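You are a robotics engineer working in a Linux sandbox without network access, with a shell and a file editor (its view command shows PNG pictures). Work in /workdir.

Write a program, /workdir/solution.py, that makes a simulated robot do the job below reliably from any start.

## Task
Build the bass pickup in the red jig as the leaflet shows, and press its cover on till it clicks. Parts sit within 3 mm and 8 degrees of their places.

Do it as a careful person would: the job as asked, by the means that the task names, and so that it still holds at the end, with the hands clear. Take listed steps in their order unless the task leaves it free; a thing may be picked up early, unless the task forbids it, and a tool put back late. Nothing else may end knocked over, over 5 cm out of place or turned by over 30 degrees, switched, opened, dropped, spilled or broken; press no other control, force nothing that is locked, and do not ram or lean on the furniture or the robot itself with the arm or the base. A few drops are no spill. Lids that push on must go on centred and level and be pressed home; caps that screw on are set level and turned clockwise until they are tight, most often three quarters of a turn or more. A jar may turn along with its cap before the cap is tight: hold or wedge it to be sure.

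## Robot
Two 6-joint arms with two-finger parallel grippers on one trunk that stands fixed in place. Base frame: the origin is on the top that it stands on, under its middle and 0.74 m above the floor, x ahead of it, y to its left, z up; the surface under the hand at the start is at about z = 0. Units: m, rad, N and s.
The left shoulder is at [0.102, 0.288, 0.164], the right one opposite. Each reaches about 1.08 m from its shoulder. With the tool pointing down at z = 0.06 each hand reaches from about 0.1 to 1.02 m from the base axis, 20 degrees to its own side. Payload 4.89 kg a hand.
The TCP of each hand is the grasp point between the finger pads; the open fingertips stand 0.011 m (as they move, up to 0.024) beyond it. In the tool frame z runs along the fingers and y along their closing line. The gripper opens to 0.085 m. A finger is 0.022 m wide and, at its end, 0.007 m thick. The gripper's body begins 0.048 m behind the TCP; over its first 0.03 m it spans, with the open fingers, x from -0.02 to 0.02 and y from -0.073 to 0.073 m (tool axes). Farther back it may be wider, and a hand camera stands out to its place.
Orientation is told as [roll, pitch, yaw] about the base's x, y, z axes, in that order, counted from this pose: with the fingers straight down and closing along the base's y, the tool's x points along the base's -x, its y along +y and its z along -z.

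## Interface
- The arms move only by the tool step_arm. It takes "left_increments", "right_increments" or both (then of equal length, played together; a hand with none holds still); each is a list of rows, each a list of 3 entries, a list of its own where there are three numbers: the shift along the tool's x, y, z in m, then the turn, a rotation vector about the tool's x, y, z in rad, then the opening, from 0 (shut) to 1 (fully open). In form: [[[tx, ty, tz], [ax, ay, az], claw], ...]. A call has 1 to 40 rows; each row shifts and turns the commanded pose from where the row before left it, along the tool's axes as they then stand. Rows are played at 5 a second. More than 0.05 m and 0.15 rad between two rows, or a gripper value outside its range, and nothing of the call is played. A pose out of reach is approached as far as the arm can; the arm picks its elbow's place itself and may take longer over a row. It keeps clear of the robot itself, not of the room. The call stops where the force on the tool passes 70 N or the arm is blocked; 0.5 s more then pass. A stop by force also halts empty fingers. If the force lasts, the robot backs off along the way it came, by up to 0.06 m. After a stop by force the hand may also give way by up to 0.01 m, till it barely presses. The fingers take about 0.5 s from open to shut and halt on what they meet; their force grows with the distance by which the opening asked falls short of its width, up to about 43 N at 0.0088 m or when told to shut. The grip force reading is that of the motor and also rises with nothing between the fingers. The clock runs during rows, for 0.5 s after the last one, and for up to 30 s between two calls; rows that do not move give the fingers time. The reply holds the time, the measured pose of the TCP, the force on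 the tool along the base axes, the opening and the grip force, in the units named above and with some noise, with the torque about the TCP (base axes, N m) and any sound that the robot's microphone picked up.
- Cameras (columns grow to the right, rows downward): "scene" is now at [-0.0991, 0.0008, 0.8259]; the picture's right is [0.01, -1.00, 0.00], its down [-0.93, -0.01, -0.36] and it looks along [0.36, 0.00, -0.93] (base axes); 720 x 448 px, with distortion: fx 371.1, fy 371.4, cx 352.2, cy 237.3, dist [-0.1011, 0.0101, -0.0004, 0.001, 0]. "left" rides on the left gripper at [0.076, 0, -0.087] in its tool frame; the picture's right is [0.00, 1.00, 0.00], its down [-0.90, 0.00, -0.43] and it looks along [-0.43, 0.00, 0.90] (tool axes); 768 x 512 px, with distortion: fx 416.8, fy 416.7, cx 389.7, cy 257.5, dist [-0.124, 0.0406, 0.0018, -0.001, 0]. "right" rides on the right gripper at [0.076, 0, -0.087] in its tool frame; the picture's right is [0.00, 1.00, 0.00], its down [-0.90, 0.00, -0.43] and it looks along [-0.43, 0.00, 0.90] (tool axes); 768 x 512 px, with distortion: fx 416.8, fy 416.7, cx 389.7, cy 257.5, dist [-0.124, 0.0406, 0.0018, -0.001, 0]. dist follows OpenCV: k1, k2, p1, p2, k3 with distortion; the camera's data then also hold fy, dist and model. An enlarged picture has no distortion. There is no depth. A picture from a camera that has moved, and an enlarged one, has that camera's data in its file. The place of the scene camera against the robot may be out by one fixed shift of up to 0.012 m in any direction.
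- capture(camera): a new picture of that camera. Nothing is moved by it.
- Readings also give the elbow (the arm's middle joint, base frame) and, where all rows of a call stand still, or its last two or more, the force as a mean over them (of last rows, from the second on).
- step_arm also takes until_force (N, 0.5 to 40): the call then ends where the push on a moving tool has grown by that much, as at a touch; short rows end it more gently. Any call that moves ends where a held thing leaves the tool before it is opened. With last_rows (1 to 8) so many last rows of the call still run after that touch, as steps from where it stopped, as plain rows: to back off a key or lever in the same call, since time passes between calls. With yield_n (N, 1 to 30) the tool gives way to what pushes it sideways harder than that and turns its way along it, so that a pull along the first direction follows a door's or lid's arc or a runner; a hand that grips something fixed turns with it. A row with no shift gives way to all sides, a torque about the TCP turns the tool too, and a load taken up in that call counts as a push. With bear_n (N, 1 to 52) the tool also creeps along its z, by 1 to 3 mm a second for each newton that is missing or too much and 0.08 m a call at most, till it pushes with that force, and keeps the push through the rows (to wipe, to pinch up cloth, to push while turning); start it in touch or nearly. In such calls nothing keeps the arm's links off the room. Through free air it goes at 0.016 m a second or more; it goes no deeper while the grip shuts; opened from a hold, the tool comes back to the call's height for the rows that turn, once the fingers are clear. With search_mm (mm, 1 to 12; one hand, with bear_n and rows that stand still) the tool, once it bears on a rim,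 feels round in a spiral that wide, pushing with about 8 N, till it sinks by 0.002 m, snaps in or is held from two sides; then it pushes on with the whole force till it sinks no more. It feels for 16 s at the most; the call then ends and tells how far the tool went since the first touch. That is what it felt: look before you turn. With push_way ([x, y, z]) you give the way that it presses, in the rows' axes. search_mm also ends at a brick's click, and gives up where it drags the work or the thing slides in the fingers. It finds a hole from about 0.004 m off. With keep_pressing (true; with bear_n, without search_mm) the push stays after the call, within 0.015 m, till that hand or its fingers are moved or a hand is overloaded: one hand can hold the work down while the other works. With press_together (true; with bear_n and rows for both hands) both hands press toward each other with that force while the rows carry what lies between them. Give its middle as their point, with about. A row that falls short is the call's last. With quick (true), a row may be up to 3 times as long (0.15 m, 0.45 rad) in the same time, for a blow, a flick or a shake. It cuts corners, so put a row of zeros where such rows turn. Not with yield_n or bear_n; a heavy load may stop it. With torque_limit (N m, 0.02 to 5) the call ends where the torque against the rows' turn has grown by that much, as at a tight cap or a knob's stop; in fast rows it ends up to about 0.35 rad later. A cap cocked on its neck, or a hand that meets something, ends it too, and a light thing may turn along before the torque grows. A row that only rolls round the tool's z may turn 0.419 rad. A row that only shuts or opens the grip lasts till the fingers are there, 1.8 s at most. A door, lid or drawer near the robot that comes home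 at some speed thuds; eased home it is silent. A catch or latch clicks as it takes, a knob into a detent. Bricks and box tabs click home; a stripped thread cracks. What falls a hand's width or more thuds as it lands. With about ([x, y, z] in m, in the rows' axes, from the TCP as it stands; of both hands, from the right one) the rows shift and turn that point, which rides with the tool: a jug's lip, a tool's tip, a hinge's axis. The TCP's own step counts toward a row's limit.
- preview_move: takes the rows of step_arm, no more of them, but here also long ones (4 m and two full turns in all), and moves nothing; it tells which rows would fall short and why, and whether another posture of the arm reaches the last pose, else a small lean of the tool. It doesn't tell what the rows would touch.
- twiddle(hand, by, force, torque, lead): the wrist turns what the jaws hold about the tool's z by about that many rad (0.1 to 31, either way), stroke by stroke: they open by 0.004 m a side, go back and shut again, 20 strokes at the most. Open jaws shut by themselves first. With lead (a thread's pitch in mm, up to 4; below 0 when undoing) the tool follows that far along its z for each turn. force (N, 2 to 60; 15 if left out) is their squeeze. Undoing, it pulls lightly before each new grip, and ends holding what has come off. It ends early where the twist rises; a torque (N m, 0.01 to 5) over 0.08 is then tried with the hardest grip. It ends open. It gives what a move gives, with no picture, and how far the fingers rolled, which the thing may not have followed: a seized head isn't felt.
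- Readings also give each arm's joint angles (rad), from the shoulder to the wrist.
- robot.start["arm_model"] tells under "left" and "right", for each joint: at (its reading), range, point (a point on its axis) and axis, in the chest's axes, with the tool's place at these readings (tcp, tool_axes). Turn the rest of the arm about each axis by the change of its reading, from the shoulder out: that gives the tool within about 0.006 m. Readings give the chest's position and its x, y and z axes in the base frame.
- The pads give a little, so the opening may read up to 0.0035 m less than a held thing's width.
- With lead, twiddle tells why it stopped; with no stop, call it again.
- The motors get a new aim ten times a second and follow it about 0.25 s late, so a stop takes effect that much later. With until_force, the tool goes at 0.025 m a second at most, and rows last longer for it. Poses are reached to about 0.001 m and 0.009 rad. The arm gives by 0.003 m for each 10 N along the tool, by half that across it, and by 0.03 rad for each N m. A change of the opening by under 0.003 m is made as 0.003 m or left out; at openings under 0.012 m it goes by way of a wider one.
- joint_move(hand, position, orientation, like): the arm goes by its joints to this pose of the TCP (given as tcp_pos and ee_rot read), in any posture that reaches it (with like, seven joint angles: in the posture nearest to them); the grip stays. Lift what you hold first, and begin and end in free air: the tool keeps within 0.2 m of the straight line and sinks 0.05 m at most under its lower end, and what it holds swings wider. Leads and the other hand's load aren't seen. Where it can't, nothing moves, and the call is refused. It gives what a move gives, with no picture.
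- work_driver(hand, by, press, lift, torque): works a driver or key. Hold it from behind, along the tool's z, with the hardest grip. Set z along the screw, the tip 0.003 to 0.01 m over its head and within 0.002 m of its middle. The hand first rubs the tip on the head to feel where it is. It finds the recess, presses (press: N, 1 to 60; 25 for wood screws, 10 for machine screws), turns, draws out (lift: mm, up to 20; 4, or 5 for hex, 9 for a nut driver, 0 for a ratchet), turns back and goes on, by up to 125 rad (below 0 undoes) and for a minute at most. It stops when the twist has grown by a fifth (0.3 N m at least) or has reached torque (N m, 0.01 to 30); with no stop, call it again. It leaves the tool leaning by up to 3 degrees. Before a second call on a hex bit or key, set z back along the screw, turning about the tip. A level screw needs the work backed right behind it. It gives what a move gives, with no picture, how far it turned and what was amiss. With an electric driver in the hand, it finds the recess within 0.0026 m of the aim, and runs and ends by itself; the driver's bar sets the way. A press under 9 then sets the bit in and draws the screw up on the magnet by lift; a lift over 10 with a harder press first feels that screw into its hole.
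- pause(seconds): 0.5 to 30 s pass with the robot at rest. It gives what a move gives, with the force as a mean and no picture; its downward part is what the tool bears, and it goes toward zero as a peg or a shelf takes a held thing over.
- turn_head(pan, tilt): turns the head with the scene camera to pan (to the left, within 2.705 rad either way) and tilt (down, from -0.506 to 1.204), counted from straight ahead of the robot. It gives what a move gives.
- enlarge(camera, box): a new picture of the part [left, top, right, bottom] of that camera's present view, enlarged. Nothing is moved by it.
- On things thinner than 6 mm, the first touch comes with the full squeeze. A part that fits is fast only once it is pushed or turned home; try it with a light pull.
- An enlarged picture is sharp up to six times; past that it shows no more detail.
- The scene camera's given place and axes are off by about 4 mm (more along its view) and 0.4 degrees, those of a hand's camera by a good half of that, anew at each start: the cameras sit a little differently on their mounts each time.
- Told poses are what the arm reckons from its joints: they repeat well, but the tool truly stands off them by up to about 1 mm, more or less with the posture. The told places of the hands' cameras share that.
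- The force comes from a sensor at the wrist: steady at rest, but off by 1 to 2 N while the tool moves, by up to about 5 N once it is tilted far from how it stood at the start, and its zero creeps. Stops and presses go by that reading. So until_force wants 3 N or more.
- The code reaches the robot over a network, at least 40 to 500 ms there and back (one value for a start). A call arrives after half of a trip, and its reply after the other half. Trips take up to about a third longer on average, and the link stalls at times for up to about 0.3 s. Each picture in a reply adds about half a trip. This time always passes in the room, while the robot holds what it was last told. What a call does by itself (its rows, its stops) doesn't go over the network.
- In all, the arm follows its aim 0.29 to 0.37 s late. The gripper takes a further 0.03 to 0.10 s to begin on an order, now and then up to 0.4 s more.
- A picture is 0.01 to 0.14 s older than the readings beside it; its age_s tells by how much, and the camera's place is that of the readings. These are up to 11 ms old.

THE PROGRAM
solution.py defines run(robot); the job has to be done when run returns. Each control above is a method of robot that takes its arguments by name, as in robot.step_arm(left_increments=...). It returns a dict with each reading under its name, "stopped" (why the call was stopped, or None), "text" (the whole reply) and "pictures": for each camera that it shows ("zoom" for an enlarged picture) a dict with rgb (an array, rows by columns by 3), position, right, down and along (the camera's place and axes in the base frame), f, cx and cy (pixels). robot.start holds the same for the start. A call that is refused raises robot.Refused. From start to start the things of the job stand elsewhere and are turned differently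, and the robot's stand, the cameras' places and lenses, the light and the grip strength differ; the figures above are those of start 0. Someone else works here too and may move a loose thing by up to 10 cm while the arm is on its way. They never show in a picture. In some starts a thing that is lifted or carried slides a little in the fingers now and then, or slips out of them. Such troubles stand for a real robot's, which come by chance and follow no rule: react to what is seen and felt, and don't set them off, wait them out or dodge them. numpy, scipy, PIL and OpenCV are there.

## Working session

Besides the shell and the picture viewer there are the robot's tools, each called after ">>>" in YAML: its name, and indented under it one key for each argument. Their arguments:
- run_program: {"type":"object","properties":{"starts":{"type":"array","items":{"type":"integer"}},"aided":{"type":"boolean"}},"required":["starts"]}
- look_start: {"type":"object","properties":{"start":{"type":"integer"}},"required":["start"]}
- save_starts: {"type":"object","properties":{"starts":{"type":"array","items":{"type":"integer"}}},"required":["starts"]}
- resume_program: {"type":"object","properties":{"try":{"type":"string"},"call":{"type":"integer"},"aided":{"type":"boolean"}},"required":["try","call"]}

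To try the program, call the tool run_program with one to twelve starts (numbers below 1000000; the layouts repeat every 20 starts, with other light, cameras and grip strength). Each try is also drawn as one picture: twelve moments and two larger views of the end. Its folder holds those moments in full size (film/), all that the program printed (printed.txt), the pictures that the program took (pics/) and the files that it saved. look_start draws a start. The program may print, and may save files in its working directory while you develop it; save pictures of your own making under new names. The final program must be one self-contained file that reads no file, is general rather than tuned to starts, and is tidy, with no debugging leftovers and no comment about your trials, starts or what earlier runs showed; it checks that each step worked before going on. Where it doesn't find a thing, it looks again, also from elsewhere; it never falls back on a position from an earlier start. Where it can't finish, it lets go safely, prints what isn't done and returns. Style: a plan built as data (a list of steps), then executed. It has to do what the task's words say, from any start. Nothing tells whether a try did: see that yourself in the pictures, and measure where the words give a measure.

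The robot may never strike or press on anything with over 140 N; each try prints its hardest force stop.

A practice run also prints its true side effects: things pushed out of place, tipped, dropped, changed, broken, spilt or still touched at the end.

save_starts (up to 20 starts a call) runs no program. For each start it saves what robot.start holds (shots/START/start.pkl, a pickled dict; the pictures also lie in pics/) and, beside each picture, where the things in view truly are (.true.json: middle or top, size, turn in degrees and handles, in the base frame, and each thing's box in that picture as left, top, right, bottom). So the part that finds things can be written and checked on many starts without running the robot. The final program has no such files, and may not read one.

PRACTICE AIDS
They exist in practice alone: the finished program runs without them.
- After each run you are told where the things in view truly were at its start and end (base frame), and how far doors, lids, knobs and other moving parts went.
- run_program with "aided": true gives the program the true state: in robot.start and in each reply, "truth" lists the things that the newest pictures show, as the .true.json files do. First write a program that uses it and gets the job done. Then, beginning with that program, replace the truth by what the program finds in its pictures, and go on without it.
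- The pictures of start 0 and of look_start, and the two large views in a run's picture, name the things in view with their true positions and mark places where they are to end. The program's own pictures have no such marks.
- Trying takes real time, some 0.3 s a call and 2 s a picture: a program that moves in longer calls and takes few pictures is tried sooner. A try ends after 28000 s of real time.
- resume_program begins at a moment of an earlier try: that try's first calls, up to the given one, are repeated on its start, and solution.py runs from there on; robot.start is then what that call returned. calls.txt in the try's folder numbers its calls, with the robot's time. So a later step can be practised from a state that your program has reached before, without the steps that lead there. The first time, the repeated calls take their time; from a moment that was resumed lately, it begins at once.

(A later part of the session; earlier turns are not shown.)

```bash
cd /workdir; cat src/g_pilot.py src/i_grasp.py
```

```text
# ---------------------------------------------------------------- planning and making moves

LIFTS = sorted(itertools.product((0, 12, 25, 50, 120), repeat=2), key=sum)
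PARKING = [(400, 520, 320), (480, 600, 380)]


def swing(start, goal, side):
    """Tool poses along an even turn of all joints, without the start."""
    first, last = joints_for([start, goal], side)
    if np.isnan(first + last).any():
        return [goal]
    rough = posture(np.linspace(first, last, 13), side)[0]
    steps = np.array([twist_of(inverse(a) @ b) for a, b in zip(rough, rough[1:])])
    rows = 12 * max(np.linalg.norm(steps[:, :3], axis=1).max() / 30, np.linalg.norm(steps[:, 3:], axis=1).max() / 0.125)
    return [*posture(np.linspace(first, last, int(rows) + 2), side)[0][1:-1], goal]


class Pilot:
    """Moves one arm at a time, clear of everything in the model of the bench."""

    def __init__(self, robot, bench):
        self.bench = bench
        self.arms = [Arm(robot, "left"), Arm(robot, "right")]
        self.working = None

    def clock(self):
        return max(arm.time for arm in self.arms)

    def arms_for(self, point):
        """Both arms, the one that suits this place first."""
        border = 0 if self.working is None else -70 * self.working.side
        return self.arms if point[1] > border else self.arms[::-1]

    def room(self, arm, poses, width, solids, load=None):
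        """The least room round the fingers and their load at these poses, with more kept round the arm."""
        poses = np.asarray(poses)
        balls = arm_balls(poses, arm.side, round(width))
        if balls is None:
            return -np.inf
        tips = finger_balls(round(width)) if load is None else np.vstack([finger_balls(round(width)), load.balls()])
        return min(clearance(placed_balls(poses, tips), solids, 20), clearance(balls[:, 9:], solids, 26) - 6)

    def meets_other_arm(self, arm, poses):
        """Tells whether the arm comes near the other one, as that stands when parked."""
        other = self.arms[arm is self.arms[0]]
        parked = frame(*np.multiply(PARKING[0], (1, other.side, 1))) @ DOWN if other is self.working else other.pose
        own, others = arm_balls(np.asarray(poses), arm.side, 85), arm_balls(parked[None], other.side, 85)
        return own is not None and others is not None and ball_gap(own, others).min() < 60

    def routes(self, arm, goal):
        """Ways to the goal, short ones first: a straight leg out, swings, and a straight leg in."""
        start, dice = arm.aim, np.random.default_rng(0)
        ends = [(shifted(start, out * way_out), shifted(goal, back * way_in)) for out, back in LIFTS
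                for way_out, way_in in ((UP, UP), (-start[:3, 2], -goal[:3, 2]))]
        for first, last in ends:
            yield first, last
        for _ in range(150):
            first, last = ends[dice.integers(len(ends))]
            place = dice.uniform((220, -50, 110), (480, 420, 420)) * (1, arm.side, 1)
            yield first, frame(*place, yaw=dice.uniform(-np.pi, np.pi)) @ DOWN, last

    def travel(self, arm, goal, then=()):
        """Takes the arm to the goal, if there is a way and it can go on from there as told."""
        self.employ(arm)
        solids, asked = self.bench.obstacles(arm.load and arm.load.part), 0

        def room(poses, *more):
            return self.room(arm, poses, arm.gap, [*solids, *more], arm.load)

        room_out, room_in = min(room([arm.aim]) - 0.3, 2), min(room([goal]) - 0.3, 2)
        short_cut = line_between(arm.aim, goal, 10)
        if len(short_cut) < 8 and room(short_cut) > max(min(room_out, room_in), 0):
            return self.follow(arm, [*short_cut, goal])
        for stops in self.routes(arm, goal) if room_in > -1 else ():
            if room(stops, ALL_LOW_THINGS) < 10:
                continue
            leg_out, leg_in = line_between(arm.aim, stops[0], 20), line_between(stops[-1], goal, 20)
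            if room(leg_out) < room_out or room(leg_in) < room_in:
                continue
            swings = [swing(a, b, arm.side) for a, b in zip(stops, stops[1:])]
            if any(room(leg, ALL_LOW_THINGS) < 10 for leg in swings):
                continue
            poses = [pose for leg in (leg_out, *swings, leg_in) for pose in (*leg, leg[-1])]
            if self.meets_other_arm(arm, poses[::3]):
                continue
            if arm.can_play([*poses, *then]):
                return self.follow(arm, poses)
            asked += 1
            if asked == 3:
                break
        arm.barred.append(goal)
        return False

    def follow(self, arm, poses):
        if not arm.play(poses):
            arm.check_load()
            raise Setback(f"the {arm.name} arm stopped on its way")
        return True

    def employ(self, arm):
        """Parks the other arm, if that has been at work."""
        if self.working not in (None, arm):
            self.park(self.working)
        self.working = arm

    def park(self, arm):
        self.working = arm
        if not any(self.travel(arm, frame(x, arm.side * y, z) @ DOWN) for x, y, z in PARKING):
            raise Setback(f"the {arm.name} arm finds no way out")
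        self.working = None

    def outlooks(self, arm, centre, reach, lean):
        """Tool poses from which the camera looks down on the centre at about this lean, handy ones first."""
        poses, costs = [], []
        for extra, bearing, yaw in itertools.product((0, 0.2, 0.4, 0.6), np.arange(8) * np.pi / 4, np.arange(12) * np.pi / 6):
            if lean + extra > 0 or bearing == 0:
                slant = twisted((lean + extra) * np.array([0, 0, 0, np.cos(bearing), np.sin(bearing), 0]))
                pose = frame(*centre) @ slant @ frame(0, 0, reach, yaw, 0.25) @ DOWN @ frame(*-LENS[:3, 3])
                poses.append(pose)
                costs.append(12 * extra + 2 * tilt_of(pose))
        moves = np.abs(joints_for(poses, arm.side) - joints_for(arm.pose, arm.side)) @ (1, 1, 1, 0.5, 0.5, 0.5)
        return [poses[k] for k in np.argsort(np.nan_to_num(moves, nan=99) + costs)]

    def look(self, arm, centre, radius, reach, lean=0.0, unlike=()):
        """A picture of the place from another side than the views in unlike; None if there is no such view."""
        solids, points, tries = self.bench.obstacles(), around(centre, radius), 0
        for pose in self.outlooks(arm, centre, reach, lean):
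            eye = (pose @ LENS)[:3, 3]
            if any(unit(eye - centre) @ unit(view.eye - centre) > 0.94 for view in unlike):
                continue
            if any(solid.hides(eye, centre) for solid in self.bench.tall_things()):
                continue
            if self.room(arm, [pose], arm.gap, solids) > 12:
                if self.travel(arm, pose):
                    return arm.photograph(points)
                tries += 1
                if tries == 6:
                    break
        return None


# ---------------------------------------------------------------- choosing grasps

@dataclass(frozen=True)
class Handle:
    """Two opposite faces of a part. The pose is midway between their upper edges, with y across them.

    Bites tell how far down the faces the fingers reach, offsets how far along them. On a narrow handle
    the bite counts at its middle, elsewhere at the fingers' lowest corner.
    """
    pose: np.ndarray
    width: float
    bites: tuple
    offsets: tuple = (0,)
    cost: float = 0.0
    narrow: bool = False
    turns: int = 2


@dataclass(frozen=True)
class Handling:
    """How a kind of part is held, how far above its seat it begins to enter, how far it may settle by itself,
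    and where and how far apart the fingers are that press on it."""
    handles: tuple
    entry: float
    drop: float
    press_gap: float = 0.0
    press_at: np.ndarray = field(default_factory=frame)


def both_ways(*offsets):
    return (0, *offsets, *(-offset for offset in offsets))


def askew(shape):
    """Handles on two opposite long edges of a tipped part, for a hand that has no room to tip as far."""
    for roll in (0.3, 0.42):
        _, y, z = carried(frame(roll=-roll), shape.half)
        yield from (Handle(frame(roll=side * roll) @ frame(z=-z), 2 * y, (2.5, 1.7), both_ways(10, 20)) for side in (-1, 1))


HANDLING = {
    PLATE: Handling((*(Handle(frame(x, z=19.25), 27, (14, 10)) for x in (-40, 40)),
                     Handle(frame(z=1.25), 54, (4,), both_ways(12, 24))), RECESS, 5, 22),
    SPACER: Handling((Handle(frame(z=3), 10, (4.8,), both_ways(6)),
                      Handle(frame(z=3, yaw=np.pi / 2), 46, (4.8,), cost=3)), 18, 8, 10, frame(12, yaw=np.pi / 2)),
    BAR: Handling((Handle(frame(z=3), 13, (4.8, 4), both_ways(10, 20)),
                   Handle(frame(z=3, yaw=np.pi / 2), 68, (4.8,), cost=3)), 6, 1),
    COIL: Handling((Handle(frame(z=6), 23, (9, 5.5, 3.5), both_ways(10, 20, 30)), *askew(COIL)), 12, 7),
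    POLE: Handling((Handle(frame(z=11), 9.5, (11, 8, 5.5, 3.4), both_ways(5), narrow=True, turns=12),), 18, 10),
    COVER: Handling((Handle(frame(z=11), 54, (14, 9, 5), both_ways(12, 24)),), 22, 1)}
LYING_POLE_HANDLES = (Handle(frame(x=-4.75, pitch=-np.pi / 2), 9.5, (8.6, 6.5), both_ways(2, 4, 6, 8, 12)),
                      Handle(frame(x=-4.75, pitch=-np.pi / 2) @ frame(yaw=np.pi / 2), 22, (8.6, 7, 6), both_ways(4, 8, 10), narrow=True))
LEANS = both_ways(0.2, 0.4, 0.6, 0.8, 1.05)
HOVER, LET_GO = 32.0, 5.0


@dataclass(frozen=True)
class Grasp:
    """An arm, its tool's pose in the part's frame, the width held, and where the part is to go."""
    arm: Arm
    hold: np.ndarray
    width: float
    opening: float
    goal: np.ndarray


def holds(part):
    """Ways to hold a part as it rests: cost, tool pose in the part's frame, width."""
    lying = is_lying(part.shape, part.pose)
    for handle in LYING_POLE_HANDLES if lying else HANDLING[part.shape].handles:
        turns = np.linspace(0, 2 * np.pi, handle.turns, endpoint=False)
        for bite, offset, turn, lean in itertools.product(handle.bites, handle.offsets, turns, LEANS):
            along_face, along_tips = (0, offset) if handle.narrow else (offset, -11 * np.sign(lean))
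            tips = frame(along_face, 0, -bite, pitch=lean) @ frame(along_tips)
            cost = handle.cost + 40 / bite + 5 * abs(lean) + abs(offset) / (5 if handle.narrow else 12)
            yield cost, handle.pose @ frame(yaw=turn) @ tips @ DOWN @ frame(z=-finger_reach(handle.width)), handle.width


def alike(shape, pose):
    """The poses of a part that come to the same as this one."""
    if not shape.is_round:
        return [pose, pose @ frame(yaw=np.pi)]
    return [pose @ frame(yaw=yaw, roll=roll) for roll in (0, np.pi) for yaw in np.arange(8) * np.pi / 4]


class Planner:
    """Finds grasps with room for the hand both where a part is and where it is to go."""

    def __init__(self, pilot):
        self.pilot, self.bench = pilot, pilot.bench

    def room_to_take(self, arm, part, hold, width, opening):
        """The room round the open fingers on their way down to a part, up to 4 mm."""
        tool, others = part.pose @ hold, self.bench.obstacles(part)
        way = [raised(tool, height) for height in (2, 8, 16, HOVER)]
        if any(self.pilot.room(arm, [tool], gap, others) < 0.4 for gap in (width, opening)):
            return 0
        if arm.is_barred_from(way[-1]) or self.pilot.meets_other_arm(arm, way[::3]):
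            return 0
        return min(self.pilot.room(arm, way, opening, others + part.solids()), 4)

    def opening_for(self, arm, part, hold, width):
        """The opening that has the most room, and that room."""
        best = 0, 0
        if self.pilot.room(arm, [part.pose @ hold], width, self.bench.obstacles(part)) > 0.4:
            for margin in (12, 8, 5, 3.5):
                if best[0] < margin / 2 - 0.5:
                    opening = min(width + margin, FULL_GAP)
                    best = max(best, (self.room_to_take(arm, part, hold, width, opening), opening))
        return best[::-1]

    def release_height(self, arm, part, tool, width, drop):
        """How far above this tool pose the fingers have room to let go; None if that is more than the drop."""
        others = self.bench.obstacles(part)

        def is_clear(height):
            return all(self.pilot.room(arm, [raised(tool, height)], gap, others) > 0.45 for gap in (width, width + LET_GO))

        if tool[2, 2] > -0.4 or not is_clear(drop):
            return None
        return next((height for height in np.arange(0, drop, 0.5) if is_clear(height)), drop)

    def best_goal(self, arm, part, hold, width, goals, drop):
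        """The cost of bringing the held part to the handiest of the goals, and that goal."""
        start, best = joints_for(part.pose @ hold, arm.side), (np.inf, None)
        for goal in goals:
            tool = goal @ hold
            height = self.release_height(arm, part, tool, width, drop)
            hover = [raised(tool, HOVER)]
            if height is not None and self.pilot.room(arm, hover, width, self.bench.tall_things()) > 8:
                cost = 0.3 * height + 0.1 * np.abs(joints_for(tool, arm.side) - start).sum()
                if cost < best[0] and not arm.is_barred_from(hover[0]) and not self.pilot.meets_other_arm(arm, hover):
                    best = cost, goal
        return best

    def grasp(self, part, goals, drop):
        """The best grasp for bringing the part to one of the goals; None if there is none."""
        arms = self.pilot.arms_for(part.pose[:3, 3])
        options = [(cost + 1.5 * rank, arm, hold, width) for cost, hold, width in holds(part) for rank, arm in enumerate(arms)]
        best, least, weighed = None, np.inf, 0
        for cost, arm, hold, width in sorted(options, key=lambda option: option[0]):
            if cost >= least or weighed == 12:
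                break
            opening, room = self.opening_for(arm, part, hold, width)
            cost += 4 - room
            if room > 1 and cost < least:
                extra, goal = self.best_goal(arm, part, hold, width, goals, drop)
                weighed += goal is not None
                if cost + extra < least:
                    best, least = Grasp(arm, hold, width, opening, goal), cost + extra
        return best

    def pushes(self, part):
        """Ways to push a hemmed-in part along the board's axes: arm, the pose of its shut fingers beside it, and the shift."""
        others, body = self.bench.obstacles(part), part.solids()[0].skin(3)
        foot = frame(*part.pose[:2, 3], body[:, 2].min() + 3 + finger_reach(0), yaw_of(self.bench.board))
        ways = [foot @ frame(yaw=quarter * np.pi / 2) for quarter in range(4)]
        for way in sorted(ways, key=lambda way: -clearance(body + np.r_[12 * way[:3, 0] + 3 * UP, 0], others)):
            behind, shift = carried(inverse(way), body[:, :3])[:, 0].min() - 13, 24 * way[:3, 0]
            for aside, turn, arm in itertools.product(both_ways(4, 8), (0, np.pi), self.pilot.arms_for(foot[:3, 3])):
                tool = way @ frame(behind, aside, yaw=turn) @ DOWN
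                if self.pilot.room(arm, [tool, *line_between(tool, shifted(tool, shift), 8)], 0, others) > 1:
                    yield arm, tool, shift

    def free_spots(self, part, stance):
        """A few poses in which the part would rest on bare board or table, with room all round."""
        bench, shape, spots = self.bench, part.shape, []
        upright = [solid for solid in bench.obstacles(part) if solid.pose[2, 3] + solid.half[2] > BOARD_TOP + 1]
        places = carried(bench.board, list(itertools.product(range(-320, 241, 20), range(-100, 161, 20), (0,))))
        home = (part.pose[:3, 3] + carried(bench.jig, (0, 60, 0))) / 2
        body = shape.solids[0].moved(stance).skin(8)[:, :3]
        depth = -body[:, 2].min()
        for x, y, _ in places[np.argsort(np.linalg.norm(places - home, axis=1))]:
            level = frame(x, y, 0, yaw_of(bench.board))
            ground = bench.ground(carried(level, np.vstack([body + shift for shift in around(np.zeros(3), 12)])))
            if np.ptp(ground) < 0.5 and ground[0] < BOARD_TOP + 1 and x > 170:
                level = raised(level, ground[0] + depth)
                if clearance(np.c_[carried(level, body), np.zeros(len(body))], upright) > 24:
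                    if all(distance(level, spot) > 50 for spot in spots):
                        spots.append(level @ stance)
            if len(spots) == 3:
                break
        return spots

    def resting_goals(self, part):
        """Lists of poses for setting the part aside: level or upright, else lying if a pole, else as tipped as it is."""
        yield [pose for spot in self.free_spots(part, np.eye(4)) for pose in alike(part.shape, spot)]
        if part.shape.is_round:
            spots = self.free_spots(part, frame(pitch=np.pi / 2))
            yield [spot @ frame(roll=roll) for spot in spots for roll in np.arange(4) * np.pi / 2]
        else:
            yield self.free_spots(part, inverse(levelled(part.pose)) @ part.pose)

    def staging_grasp(self, part):
        """A grasp for setting an awkward part straight, or at least where there is room."""
        return next(filter(None, (self.grasp(part, goals, 1) for goals in self.resting_goals(part))), None)

    def resting_goal(self, arm):
        """Where the held part can be set aside; failing that, where it came from."""
        load = arm.load
        choices = (self.best_goal(arm, load.part, inverse(load.pose), load.width, goals, 2)[1] for goals in self.resting_goals(load.part))
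        return next((goal for goal in choices if goal is not None), load.part.pose)
```

```bash
cd /workdir; cat src/h_scout.py
```

```text
# ---------------------------------------------------------------- finding things

@dataclass(frozen=True)
class Look:
    """How to tell a kind of part from above: its stance, the least score, and the range of log(red / blue)."""
    shape: Shape
    stance: np.ndarray
    pitch: float
    least: float
    warmth: tuple


LOOKS = [Look(COVER, frame(z=20), 1.5, 0.66, (-0.3, 0.6)),
         Look(PLATE, frame(z=16), 1.5, 0.55, (0.2, 1.5)),
         Look(COIL, frame(z=14), 1.2, 0.54, (-0.6, 0.4)),
         Look(BAR, frame(z=17), 1.2, 0.6, (-0.6, 0.15)),
         Look(SPACER, frame(z=17), 0.9, 0.62, (0.12, 0.9)),
         Look(POLE, frame(z=15), 0.5, 0.45, (-0.6, 0.35)),
         Look(POLE, frame(z=7, pitch=np.pi / 2), 0.7, 0.42, (-0.6, 0.35))]
STOCK = {PLATE: 1, SPACER: 2, BAR: 1, COIL: 2, POLE: 8, COVER: 1}
CELLS = [(170, 190), (170, 20), (170, -150), (0, -150), (0, 20), (0, 190),
         (-170, 190), (-170, 20), (-170, -150), (-340, -150), (-340, 20), (-340, 190)]
WIDER_CELLS = [(x, y) for x in (-85, -255, -425, 85, 255, 425) for y in (-65, 105, 275, -235) if y > -200 or x < -200]
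TIPS = [frame(roll=roll, pitch=pitch) for roll, pitch in ((0, 0), (0.5, 0), (-0.5, 0), (0, 0.3), (0, -0.3))]
POLE_TIPS = [frame(pitch=pitch) for pitch in (0, 0.35, -0.35, 0.7, -0.7)]


def is_lying(shape, pose):
    return shape.is_round and tilt_of(pose) > 0.8


def is_level(part):
    return tilt_of(part.pose) < 0.03


def righted(shape, pose):
    """The same pose of a part, told so that its top is uppermost."""
    pose = pose if pose[2, 2] >= 0 else pose @ frame(roll=np.pi)
    return frame(*pose[:3, 3], np.arctan2(pose[1, 2], pose[0, 2]), tilt_of(pose)) if shape.is_round else pose


def outline(part, margin):
    """The corners of a box round a part."""
    corners = np.array(list(itertools.product((-1, 1), repeat=3))) * part.shape.half
    return np.vstack([carried(part.pose, corners) + shift for shift in around(np.zeros(3), margin)])


def look_of(shape, pose):
    return next(look for look in LOOKS if look.shape is shape and is_lying(shape, look.stance) == is_lying(shape, pose))


def has_colour(view, shape, pose, known=False):
    """Tells a part from cloth, jig, holes and bare board by the colour of its top.

    A lying pole shines in streaks. A standing one is brighter than a hole, unless it mirrors the hand that has come for it.
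    """
    along, across = np.meshgrid(np.linspace(-0.7, 0.7, 9), np.linspace(-0.7, 0.7, 9))
    lying = is_lying(shape, pose)
    face = (-np.sqrt(1 - across ** 2), across, along) if lying else (along * 0.8, across, 1 + 0 * along)
    colours = view.colours(carried(pose, np.stack(face, -1) * shape.half), 0.3)
    red, green, blue = 2 * np.log(np.median(colours, (0, 1)))
    low, high = look_of(shape, pose).warmth
    if not low < red - blue < high or green - (red + blue) / 2 < -0.15:
        return False
    if lying:
        streaks = colours.mean((1, 2))
        return streaks.std() > max(0.33, 1.25 * (colours.mean(2) - streaks[:, None]).std())
    surround = view.colours(pose[:3, 3] + 35 * np.stack([along, across, 0 * along], -1), 1)
    return known or not shape.is_round or np.median(colours) > 0.6 * np.median(surround)


def overlap(a, b):
    """Tells whether two parts would cover one another, seen from above."""
    body_a, body_b = (part.shape.solids[0].moved(shifted(part.pose, -part.pose[2, 3] * UP)) for part in (a, b))
    if distance(body_a.pose, body_b.pose) > np.linalg.norm(body_a.half) + np.linalg.norm(body_b.half):
        return False
    return min(one.distance_to(other.skin(4)[:, :3] * (1, 1, 0)).min()
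               for one, other in ((body_a, body_b), (body_b, body_a))) < -min(2.5, 0.9 * min(*body_a.half, *body_b.half))


class Scout:
    """Finds the jig, the leaflet and the parts, and keeps the model of the bench up to date."""

    def __init__(self, pilot):
        self.pilot, self.bench = pilot, pilot.bench
        self.unsearched = []

    def overview(self, arm, pose):
        if not self.pilot.travel(arm, pose @ DOWN):
            return []
        return [arm.photograph(carried(arm.pose @ LENS, [(-9, -9, 1), (9, 9, 1)]))]

    def find_jig(self):
        """Looks down from high up, from one place after another, till the jig shows."""
        for x, y in ((300, 0), (300, 200), (300, -200), (450, 100), (450, -100), (230, 0)):
            arm = self.pilot.arms_for((x, y))[0]
            for view in self.overview(arm, frame(x, y, 330, pitch=0.25)):
                for rough in sweep(view, JIG, frame(z=JIG_HEIGHT), np.array([x - 20.0, y, 0]), 230, 2.0, 0.25)[:6]:
                    match = fit(JIG, rough.pose, [view], (3, 3, 3, 0.003, 0.003, 0.03))
                    red, green, blue = np.median(view.colours(carried(match.pose, around((0, 0, 7), 38))[None], 1)[0], 0)
                    if match.score > 0.55 and red > 1.15 * max(green, blue):
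                        return self.bench.move_jig(frame(*match.pose[:3, 3], yaw_of(match.pose) % np.pi))
        raise Setback("the jig is nowhere in sight")

    def check_jig(self):
        """Looks whether the jig is still in its place, and finds it again if it is not."""
        for _ in range(2):
            view = self.view_of(self.bench.jig[:3, 3], 90, 250)
            match = view and fit(JIG, self.bench.jig, [view], (3, 3, 0.3, 0.002, 0.002, 0.03), self.bodies())
            if match and match.score > 0.65:
                return self.bench.move_jig(match.pose)
            self.find_jig()

    def find_leaflet(self):
        expected = self.bench.board @ frame(70, -150, -JIG_HEIGHT)
        views = []
        for aside in (230, 140):
            for arm in self.pilot.arms_for((0, 0)):
                views += self.overview(arm, expected @ frame(arm.side * aside, -30, 400, (arm.side + 1) * np.pi / 2, 0.1))
            match = leaflet_in(views, expected)
            if match.score > 0.4:
                self.bench.leaflet = match.pose
                return
        raise Setback("the leaflet is nowhere in sight")

    def calibrate(self, arm):
        """Learns how the camera sits from views all round the jig, and the height of the hand from a touch."""
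        bench, views, poses = self.bench, [], []
        arm.lens_error = np.eye(4)
        for quarter, height in ((0, 220), (0, 85), (1, 85), (2, 85), (3, 85)):
            pose = bench.jig @ frame(z=height, yaw=(-1 - arm.side * quarter) * np.pi / 2) @ frame(x=60 - 0.55 * height) @ DOWN
            if self.pilot.travel(arm, pose):
                view = arm.photograph(carried(bench.jig, JIG.rims[:, :3] * 1.1))
                match = fit(JIG, bench.jig, [view], (3, 3, 3, 0.01, 0.01, 0.02))
                if match.score > 0.55:
                    views.append(view)
                    poses.append(match.pose)
        if len(views) < 3:
            raise Setback(f"the {arm.name} camera has too few views of the jig")
        error, seen = lens_error_from(views, poses)
        felt = self.touch_jig(arm, seen) - JIG.half[2]
        arm.lens_error = frame(*LENS[2, :3] * (seen[2, 3] - felt)) @ error
        if not any(other.offset.any() for other in self.pilot.arms):
            bench.jig = bench.board = frame(*seen[:2, 3], JIG_HEIGHT, yaw_of(seen))
        arm.shift_origin(bench.jig[:3, 3] - (*seen[:2, 3], felt))

    def touch_jig(self, arm, jig):
        """The height at which the shut fingers touch the jig's rim."""
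        arm.grip(0)
        hover = jig @ frame(0, 36, JIG.half[2] + finger_reach(0) + 12, -np.pi / 2) @ DOWN
        if not self.pilot.travel(arm, hover) or not arm.feel(raised(hover, -20)):
            raise Setback(f"the {arm.name} hand does not feel the jig")
        height = arm.height_above(frame(z=finger_reach(0)))
        arm.move(raised(hover, 10))
        arm.grip(FULL_GAP)
        return height

    def settle(self, shape, pose, views, slack=1.5, caught=False):
        """The best fit of a part that rests about here; a caught one may also hang just as the pose says."""
        hiders, sight = self.bench.tall_things(), views[0].eye - pose[:3, 3]
        best = Match(pose, 0.0)
        for rest in self.bench.rests(shape, pose) + ([pose] if caught else []):
            tipped = rest is pose or tilt_of(rest) > 0.03 and not shape.is_round
            rest = shifted(rest, sight * (1, 1, 0) * (rest[2, 3] - pose[2, 3]) / sight[2])
            lean = 0.06 if tipped else 0.002
            turn = 0.001 if shape.is_round and not is_lying(shape, rest) else 0.02 * slack * (3 if shape.is_round else 1)
            match = fit(shape, rest, views, (slack, slack, 1.0 if tipped else 0.3, lean, lean, turn), hiders)
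            if match.score - 0.03 * tipped > best.score:
                best = Match(match.pose, match.score - 0.03 * tipped)
        return best

    def is_possible(self, part, view):
        """Tells whether the part is at hand, clear of the robot and the leaflet, and not a seated one seen again."""
        x, y, _ = centre = part.pose[:3, 3]
        tops = [carried(other.pose, other.shape.half * UP) for other in (part, *self.bench.seated()) if other.shape is part.shape]
        pixels = view.pixels(np.array(tops))
        return (distance(part.pose, self.bench.board) < 560 and np.hypot(x - SHOULDER[0], abs(y) + SHOULDER[1]) > 85
                and all(solid.distance_to(centre) > 3 for solid in self.bench.tall_things())
                and (np.linalg.norm(pixels[1:] - pixels[0], axis=1) > 5 * view.scale(centre)).all())

    def scan(self, view, centre, span, shapes):
        """Brings the model up to date within a square about the centre."""
        bench, found = self.bench, []
        for part in bench.loose():
            if np.abs(part.pose[:2, 3] - centre[:2]).max() < span and view.shows(part.pose[None, :3, 3], bench.tall_things())[0]:
                match = self.settle(part.shape, part.pose, [view], 0.8, part.studied or bench.is_on_jig(part))
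                if match.score > 0.85 * look_of(part.shape, part.pose).least and has_colour(view, part.shape, match.pose, True):
                    part.pose, part.score = match.pose, match.score
                else:
                    bench.parts.remove(part)
        for look in (look for look in LOOKS if look.shape in shapes):
            roughs = sweep(view, look.shape, look.stance, centre * (1, 1, 0), span, look.pitch, 0.55 * look.least)
            for rough in roughs[:40 if look.shape.is_round else 6]:
                if has_colour(view, look.shape, rough.pose):
                    match = self.settle(look.shape, rough.pose, [view])
                    part = Part(look.shape, match.pose, match.score)
                    if match.score > look.least and has_colour(view, part.shape, part.pose) and self.is_possible(part, view):
                        found.append(part)
        self.merge(bench.loose(), found)

    def merge(self, known, found):
        """Makes these the loose parts; of two in one place the larger, or else the clearer one, is kept."""
        kept = []
        for part in sorted(known + found, key=lambda part: -part.score - 0.3 * (not part.shape.is_round) - 0.05 * (part in known)):
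            if not any(overlap(part, other) for other in kept):
                kept.append(part)
        self.bench.parts = self.bench.seated() + kept

    def view_of(self, centre, radius, reach, lean=0.0, unlike=()):
        """A picture of the place by whichever camera gets a view of it; None if neither does."""
        views = (self.pilot.look(arm, centre, radius, reach, lean, unlike) for arm in self.pilot.arms_for(centre))
        return next(filter(None, views), None)

    def search(self, centre, span=95, lean=0.0):
        """Scans a square about the centre for the kinds of part that are still needed."""
        for _ in range(20):
            if min(solid.distance_to(centre) for solid in self.bench.tall_things()) < 0.45 * span:
                centre = centre + (10 * np.sign(self.bench.board[0, 3] - centre[0]), 0, 0)
        wanted = [shape for shape, count in STOCK.items() if sum(part.shape is shape for part in self.bench.seated()) < count]
        view = self.view_of(centre, 1.2 * span, 120 + 2 * span, lean)
        if view:
            self.scan(view, centre, span, wanted)

    def fit_anyhow(self, shape, pose, views):
        """The pose that best fits a thing that may be tipped any way, and lie high or low, where it shows from above."""
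        body, sight = carried(pose, shape.solids[0].skin(4)[:, :3]), views[0].eye - pose[:3, 3]
        ground, hiders = self.bench.ground(body), self.bench.tall_things()
        rises = np.linspace(ground.max(), ground.min(), 1 + int(np.ptp(ground) / 8)) + 1 - body[:, 2].min()
        matches = [Match(shifted(pose, rise * sight / sight[2]) @ tip, 0.0)
                   for rise in rises for tip in (POLE_TIPS if shape.is_round else TIPS)]
        for spread, count in (((2.5, 2.5, 4, 0.15, 0.1, 0.06), 3), ((1.5, 1.5, 1.5, 0.08, 0.08, 0.03), 1)):
            matches = sorted((fit(shape, match.pose, views, spread, hiders, match.pose[:3, :3]) for match in matches),
                             key=lambda match: -match.score)[:count]
        return matches[0].pose

    def askew_parts(self, shape, views, centre, span):
        """The parts of this kind that the views show about the centre, however they lie."""
        models = [(shape, np.eye(4))] + ([(ON_EDGE[shape], frame(roll=np.pi / 2))] if shape in ON_EDGE else [])
        look = look_of(shape, frame(pitch=np.pi / 2))
        for model, turn in models:
            for rough in sweep(views[0], model, look.stance, centre * (1, 1, 0), span, look.pitch, 0.5 * look.least)[:2 + span // 15]:
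                pose = righted(model, self.fit_anyhow(model, rough.pose, views))
                match = self.settle(model, pose, views, 0.8, True)
                part = Part(shape, righted(shape, match.pose @ turn), match.score, studied=True)
                if (match.score > look.least and sum(has_colour(view, shape, part.pose) for view in views) > 1
                        and self.is_possible(part, views[0]) and clearance(part.solids()[0].skin(3), self.bench.fixtures()) > -2.5):
                    yield part

    def study(self, shape, centre, span=95):
        """Looks at a place from three sides, which shows a part even if it is caught on something."""
        views = []
        for lean in (0.0, 0.45, 0.45):
            views += filter(None, [self.view_of(centre, span + shape.half.max(), 170 + span, lean, views)])
        found = list(self.askew_parts(shape, views, centre, span)) if views else []
        self.merge([part for part in self.bench.loose() if part.shape is not shape or not any(overlap(part, new) for new in found)], found)

    def survey(self):
        for x, y in CELLS:
            self.search(carried(self.bench.board, (x, y, 0)))

    def start_afresh(self, shape):
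        """Counts the whole bench as still to be searched: from above, from the side, and from several sides."""
        cells = carried(self.bench.board, [(x, y, 0) for x, y in CELLS + WIDER_CELLS])
        self.unsearched = [partial(self.search, cell, lean=lean) for lean in (0.0, 0.3) for cell in cells]
        self.unsearched += [partial(self.study, shape, cell) for cell in cells[:len(CELLS)]]

    def choose(self, shape):
        """The loose part of this kind to take next; the search goes on while none is known that promises well."""
        bench = self.bench
        while True:
            part = min(bench.loose(shape), key=lambda part: (bench.tries(part) - 2.5 * bench.is_on_jig(part), -part.score), default=None)
            if self.unsearched and (part is None or bench.tries(part) > 3):
                self.unsearched.pop(0)()
            elif part is None:
                raise Setback(f"no {shape.name} is in sight")
            elif not part.studied and (bench.tries(part) or bench.is_on_jig(part) or not (shape.is_round or is_level(part))):
                part.studied = True
                self.study(shape, part.pose[:3, 3], 20)
            else:
                return part

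    def refit_load(self, arm, view):
        """Sees how the held part lies: the fingers give sideways, and it may have slid or swung between them."""
        shape, guess, axes = arm.load.part.shape, arm.pose @ arm.load.pose, arm.pose[:3, :3]
        first = fit(shape, guess, [view], (0.4, 1.2, 0.3, 0.004, 0.01, 0.004), axes=axes)
        aside = axes[:, 1] * ((first.pose - guess)[:3, 3] @ axes[:, 1])
        view.blinds = [solid.moved(frame(*aside)) for solid in view.blinds]
        held, *slid = (fit(shape, shifted(guess, aside), [view], (across, 0.5, along, 0.004, turn, 0.006), axes=axes)
                       for across, along, turn in ((0.4, 0.3, 0.01), (0.4, 2.5, 0.08), (2.5, 0.3, 0.08)))
        best = max(slid, key=lambda match: match.score)
        arm.load.pose = inverse(arm.pose) @ (best if best.score > held.score + 0.08 else held).pose

    def bodies(self, *but):
        return [part.solids()[0] for part in self.bench.seated() if part not in but]

    def follow_jig(self, arm, part):
        """Makes the jig's place in the model agree with what this camera sees past the part."""
        view = arm.photograph(carried(self.bench.jig, JIG.rims[:, :3] * 1.05))
        match = fit(JIG, self.bench.jig, [view], (1.2, 1.2, 0.2, 0.002, 0.002, 0.01), self.bodies() + part.solids()[:1])
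        if match.score < 0.6:
            raise Setback("the jig is not where it was")
        self.bench.move_jig(match.pose)

    def fit_on_jig(self, part, view, spread, hiders):
        """Where a part that sits level on the jig is, and how well it shows there."""
        shape = PLATE_PINS if part.shape is PLATE else part.shape
        return fit(shape, part.pose, [view], (spread, spread, 0.1, 0.001, 0.001, spread / 80), hiders)

    def line_up(self, arm, support):
        """Sees the held part and what it goes onto, a seated part or else the jig; gives the pose of that."""
        held = arm.held_part()
        self.follow_jig(arm, held)
        view = arm.photograph(np.vstack([outline(held, 8), *([] if support is None else [outline(support, 3)])]))
        self.refit_load(arm, view)
        if support is None:
            return self.bench.jig
        return self.fit_on_jig(support, view, 0.3, self.bodies(support) + arm.held_part().solids()[:1]).pose

    def is_in_seat(self, arm, part):
        """Tells whether the part shows at its place in the model, and notes just where."""
        before = inverse(self.bench.jig) @ part.pose
        self.follow_jig(arm, part)
        seat = part.pose = self.bench.jig @ before
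        match = self.fit_on_jig(part, arm.photograph(outline(part, 8)), 0.7, self.bodies())
        part.pose = frame(*match.pose[:2, 3], seat[2, 3], yaw_of(match.pose))
        return match.score > 0.4 and distance(seat, part.pose) < 2
```

```bash
cd /workdir; cat src/j_builder.py; cat dev/build.py
```

```text
# ---------------------------------------------------------------- the plan

@dataclass(frozen=True, eq=False)
class Step:
    """Puts a part at a place on the part of an earlier step, or on the jig."""
    title: str
    shape: Shape
    place: np.ndarray
    onto: "Step" = None
    clicks: bool = False


def make_plan():
    plate = Step("baseplate into the jig", PLATE, frame(z=JIG.half[2] - RECESS + PLATE.half[2]))
    spacers = [Step(f"{end} spacer onto its pins", SPACER, frame(x, 0, 4.25, np.pi / 2), plate)
               for end, x in (("left", 40), ("right", -40))]
    bar = Step("alnico bar between the ribs", BAR, frame(z=4.25), plate)
    coils = {row: Step(f"{row} coil onto its pins", COIL, frame(0, y, 13.25), plate) for row, y in (("front", 12), ("rear", -12))}
    poles = [Step(f"pole piece {number} into the {row} coil", POLE, frame(x, 0, -1), coil)
             for row, coil in coils.items() for number, x in enumerate(POLE_XS, 1)]
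    cover = Step("cover on till it clicks", COVER, frame(z=12.25), plate, clicks=True)
    return [plate, *spacers, bar, *coils.values(), *poles, cover]


# ---------------------------------------------------------------- doing the steps

ATTEMPTS, STEP_SECONDS = 12, 1200
SQUEEZE = 6.0
SEATED_WITHIN = 0.9
NUDGES = [np.zeros(3), *around(np.zeros(3), 1.2)[::2], *around(np.zeros(3), 2.2)[1::2]]


class Builder:
    """Carries out the steps of the plan."""

    def __init__(self, robot):
        self.bench = Bench()
        self.pilot = Pilot(robot, self.bench)
        self.scout, self.planner = Scout(self.pilot), Planner(self.pilot)
        self.fitted = {}

    def prepare(self):
        """Finds the jig and the leaflet, gets to know both cameras, and surveys the bench."""
        for arm in self.pilot.arms:
            arm.rise(max(360 - arm.pose[2, 3], 0))
        for _ in range(3):
            try:
                for arm in self.pilot.arms:
                    self.pilot.park(arm)
                self.scout.find_jig()
                self.scout.find_leaflet()
                for arm in self.pilot.arms_for((0, 0))[::-1]:
                    self.scout.calibrate(arm)
                return self.scout.survey()
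            except Setback as setback:
                print(f"looking round: {setback}")
        raise Setback("the bench cannot be made out")

    def seats(self, step):
        return alike(step.shape, (self.bench.jig if step.onto is None else self.fitted[step.onto].pose) @ step.place)

    def carry_out(self, step):
        self.scout.start_afresh(step.shape)
        self.bench.tried.clear()
        for arm in self.pilot.arms:
            arm.barred.clear()
        deadline = self.pilot.clock() + STEP_SECONDS
        for attempt in itertools.takewhile(lambda _: self.pilot.clock() < deadline, range(ATTEMPTS)):
            try:
                if attempt:
                    self.recover(step)
                part = self.fallen_home(step) or self.insert(step, self.fetch(step))
                self.confirm(step, self.pilot.working, part)
                self.fitted[step] = part
                return
            except Setback as setback:
                print(f"{step.title}: {setback}")
        raise Setback("all attempts have failed")

    def fallen_home(self, step):
        """A loose part that seems to lie in the step's seat already; None if there is none."""
        for part in self.bench.loose(step.shape):
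            if distance(part.pose, self.seats(step)[0]) < 2.5 and is_level(part) and self.bench.tries(part) < 2:
                part.pose = nearest_of(self.seats(step), part.pose)
                return part
        return None

    def fetch(self, step):
        """Brings a part to above its seat; an awkward one is set straight first. Gives the arm that holds it."""
        handling = HANDLING[step.shape]
        for _ in range(7):
            part = self.scout.choose(step.shape)
            direct = self.planner.grasp(part, self.seats(step), handling.drop) if is_level(part) else None
            grasp = direct or self.planner.staging_grasp(part)
            if grasp is None:
                self.bench.note_try(part)
                if part.studied and part.score > 0.55:
                    self.push_out(part)
                self.scout.search(part.pose[:3, 3], 50)
            elif self.approach(part, grasp):
                self.take(part, grasp)
                if direct:
                    self.carry(grasp.arm, grasp.goal, max(handling.entry + 8, 24))
                    return grasp.arm
                self.set_down(grasp.arm, grasp.goal)
        raise Setback(f"no {step.shape.name} can be taken")

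    def push_out(self, part):
        """Gently pushes on a part that leaves no room for the fingers; that also turns it square to the board."""
        for arm, tool, shift in itertools.islice(self.planner.pushes(part), 4):
            self.pilot.employ(arm)
            arm.grip(0)
            if self.pilot.travel(arm, raised(tool, HOVER), [tool]):
                if not arm.feel(tool, 4, 3):
                    arm.feel(shifted(tool, shift), 6, 2)
                    arm.move(shifted(arm.aim, -0.1 * shift))
                arm.rise(HOVER)
                part.studied = False
                return

    def approach(self, part, grasp):
        """Hovers over the part and looks again; tells whether the grasp still holds good."""
        arm, before = grasp.arm, part.pose
        self.pilot.employ(arm)
        arm.grip(grasp.opening)
        if not self.pilot.travel(arm, raised(before @ grasp.hold, HOVER), [before @ grasp.hold]):
            return False
        self.scout.scan(arm.photograph(outline(part, 30)), before[:3, 3], 35, {part.shape, POLE})
        if part not in self.bench.parts:
            self.bench.note_try(part)
            self.scout.search(before[:3, 3], 125)
            return False
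        change = twist_of(inverse(before) @ part.pose)
        if np.linalg.norm(change[:3]) > 4 or np.linalg.norm(change[3:]) > (0.3 if part.shape.is_round else 0.08):
            return False
        return self.planner.room_to_take(arm, part, grasp.hold, grasp.width, grasp.opening) > 0.7

    def take(self, part, grasp):
        arm, tool = grasp.arm, part.pose @ grasp.hold
        self.bench.note_try(part)
        part.studied = False
        if not arm.move(raised(tool, 20), 8) or arm.feel(raised(tool, 3)) or not arm.move(tool):
            raise Setback(f"the fingers met something on their way to the {part.shape.name}")
        arm.grip(grasp.width - SQUEEZE)
        if not -PAD_GIVE < arm.gap - grasp.width < 1.5:
            arm.grip(max(grasp.opening, arm.gap + LET_GO))
            raise Setback(f"the fingers did not close on the {part.shape.name}")
        arm.load, arm.heard_click = Load(part, inverse(grasp.hold), grasp.width), False
        arm.rise(HOVER)
        arm.check_load()

    def carry(self, arm, goal, height):
        """Brings the held part to this height above the goal."""
        tool = goal @ inverse(arm.load.pose)
        if not self.pilot.travel(arm, raised(tool, height), [raised(tool, 1)]):
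            raise Setback(f"there is no way to carry the {arm.load.part.shape.name}")
        arm.check_load()

    def let_go(self, arm, pose):
        """Opens the fingers and lifts them off the part, which comes to rest in this pose."""
        part, width = arm.load.part, arm.load.width
        part.pose, arm.load = pose, None
        arm.grip(width + LET_GO)
        arm.rise(HOVER)
        return part

    def set_down(self, arm, goal):
        self.carry(arm, goal, 20)
        self.scout.refit_load(arm, arm.photograph(outline(arm.held_part(), 10)))
        tool = goal @ inverse(arm.load.pose)
        arm.move(raised(tool, 7), 8)
        arm.feel(raised(tool, -4), 3, 1.5)
        arm.check_load()
        self.let_go(arm, next(iter(self.bench.rests(arm.load.part.shape, goal)), goal))

    def insert(self, step, arm):
        """Lines the held part up by sight and lowers it by touch; where it meets a rim, it is eased in or tried close by."""
        handling, load = HANDLING[step.shape], arm.load
        support = self.scout.line_up(arm, self.fitted.get(step.onto))
        seat = nearest_of(alike(step.shape, support @ step.place), arm.held_part().pose)
        low = self.planner.release_height(arm, load.part, seat @ inverse(load.pose), load.width, handling.drop + 2)
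        if low is None:
            raise Setback(f"the {step.shape.name} has slid too far in the fingers")
        inside = max(handling.entry - 2.5, low)
        for nudge in NUDGES:
            tool = shifted(seat, nudge) @ inverse(load.pose)
            arm.move(raised(tool, handling.entry + 2.5), 4)
            held_up = arm.feel(raised(tool, inside), 3, 1) and arm.height_above(tool) > inside + 1.2
            if held_up and arm.has_load():
                arm.bear_down(4, 1.0)
            arm.check_load()
            if not held_up or arm.height_above(tool) < inside + 1.2:
                if inside > low:
                    arm.feel(raised(tool, low), 8, 2.5)
                return self.let_go(arm, seat)
            arm.rise(5)
        raise Setback(f"the {step.shape.name} does not enter")

    def confirm(self, step, arm, part):
        """Presses the part home, and checks by touch and by sight that it is there."""
        tool = self.reach_over(arm, part)
        height = self.height_felt(arm, tool)
        for force in (20, 35, 52) if step.clicks else (10, 20):
            if arm.heard_click if step.clicks else height < SEATED_WITHIN:
                break
            arm.bear_down(force, 0 if step.clicks else 1.5)
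            arm.move(raised(tool, height + 6), 4)
            height = self.height_felt(arm, tool)
        arm.move(raised(tool, HOVER), 8)
        arm.grip(2 * part.shape.half[1] + 24)
        if abs(height) > 1.5 or step.clicks and not arm.heard_click or not self.scout.is_in_seat(arm, part):
            self.bench.note_try(part)
            part.pose = raised(part.pose, max(height, 0))
            raise Setback(f"the {part.shape.name} is not home")
        part.seated = True

    def reach_over(self, arm, part):
        """Brings the fingers above the part, ready to press; gives the pose in which they should touch it."""
        handling = HANDLING[part.shape]
        touch = raised(handling.press_at, part.shape.half[2] + finger_reach(handling.press_gap)) @ DOWN
        tools = [pose @ touch for pose in alike(part.shape, levelled(part.pose)) if pose[2, 2] > 0]
        arm.grip(handling.press_gap)
        for tool in sorted(tools, key=lambda tool: -tool[:3, 0] @ arm.pose[:3, 0]):
            if self.pilot.travel(arm, raised(tool, 24)):
                return tool
        raise Setback(f"there is no way to feel the {part.shape.name}")

    def height_felt(self, arm, tool):
        """How far above this pose the tool touches something."""
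        arm.feel(raised(tool, -4), 4, 2.5)
        return arm.height_above(tool)

    def recover(self, step):
        """Empties the working hand, lifts it, and looks where things have got to; a lost part may have fallen home."""
        arm = self.pilot.working or self.pilot.arms[0]
        below, lost = carried(arm.pose, (0, 0, 25)) * (1, 1, 0) + JIG_HEIGHT * UP, None
        if arm.has_load():
            arm.rise(20)
            self.set_down(arm, self.planner.resting_goal(arm))
        elif arm.load is not None:
            lost, arm.load, seat = arm.load.part, None, self.seats(step)[0]
            lost.pose = seat
            if np.linalg.norm((seat[:3, 3] - below)[:2]) > 60:
                self.bench.parts.remove(lost)
            self.scout.start_afresh(step.shape)
        else:
            arm.rise(HOVER)
        self.scout.check_jig()
        self.scout.search(below, 110)
        if lost and not self.fallen_home(step):
            self.scout.study(step.shape, below, 70)

    def stand_clear(self):
        """Sets down what is still held, if need be straight below the hand, and parks the working arm."""
        arm = self.pilot.working
        if arm is not None and arm.has_load():
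            with suppress(Setback):
                self.set_down(arm, self.planner.resting_goal(arm))
        if arm is not None and arm.has_load():
            arm.feel(raised(arm.aim, -arm.aim[2, 3]))
            self.let_go(arm, arm.held_part().pose)
        if arm is not None:
            arm.load = None
            try:
                self.pilot.park(arm)
            except Setback:
                arm.rise(100)


def run(robot):
    builder, plan = Builder(robot), make_plan()
    try:
        builder.prepare()
        for step in plan:
            builder.carry_out(step)
    except Setback as setback:
        print(f"Giving up: {setback}.")
    builder.stand_clear()
    undone = [step.title for step in plan if step not in builder.fitted]
    print("Not done: " + "; ".join(undone) if undone else "The pickup is built and its cover has clicked home.")
import glob,sys
src=''.join(open(f).read() for f in sorted(glob.glob('/workdir/src/*.py')))
for extra in sys.argv[1:]: src+='\n\n'+open('/workdir/dev/'+extra+'.py').read()
open('/workdir/solution.py','w').write(src); compile(src,'solution.py','exec'); print(len(src.splitlines()),'lines')
```

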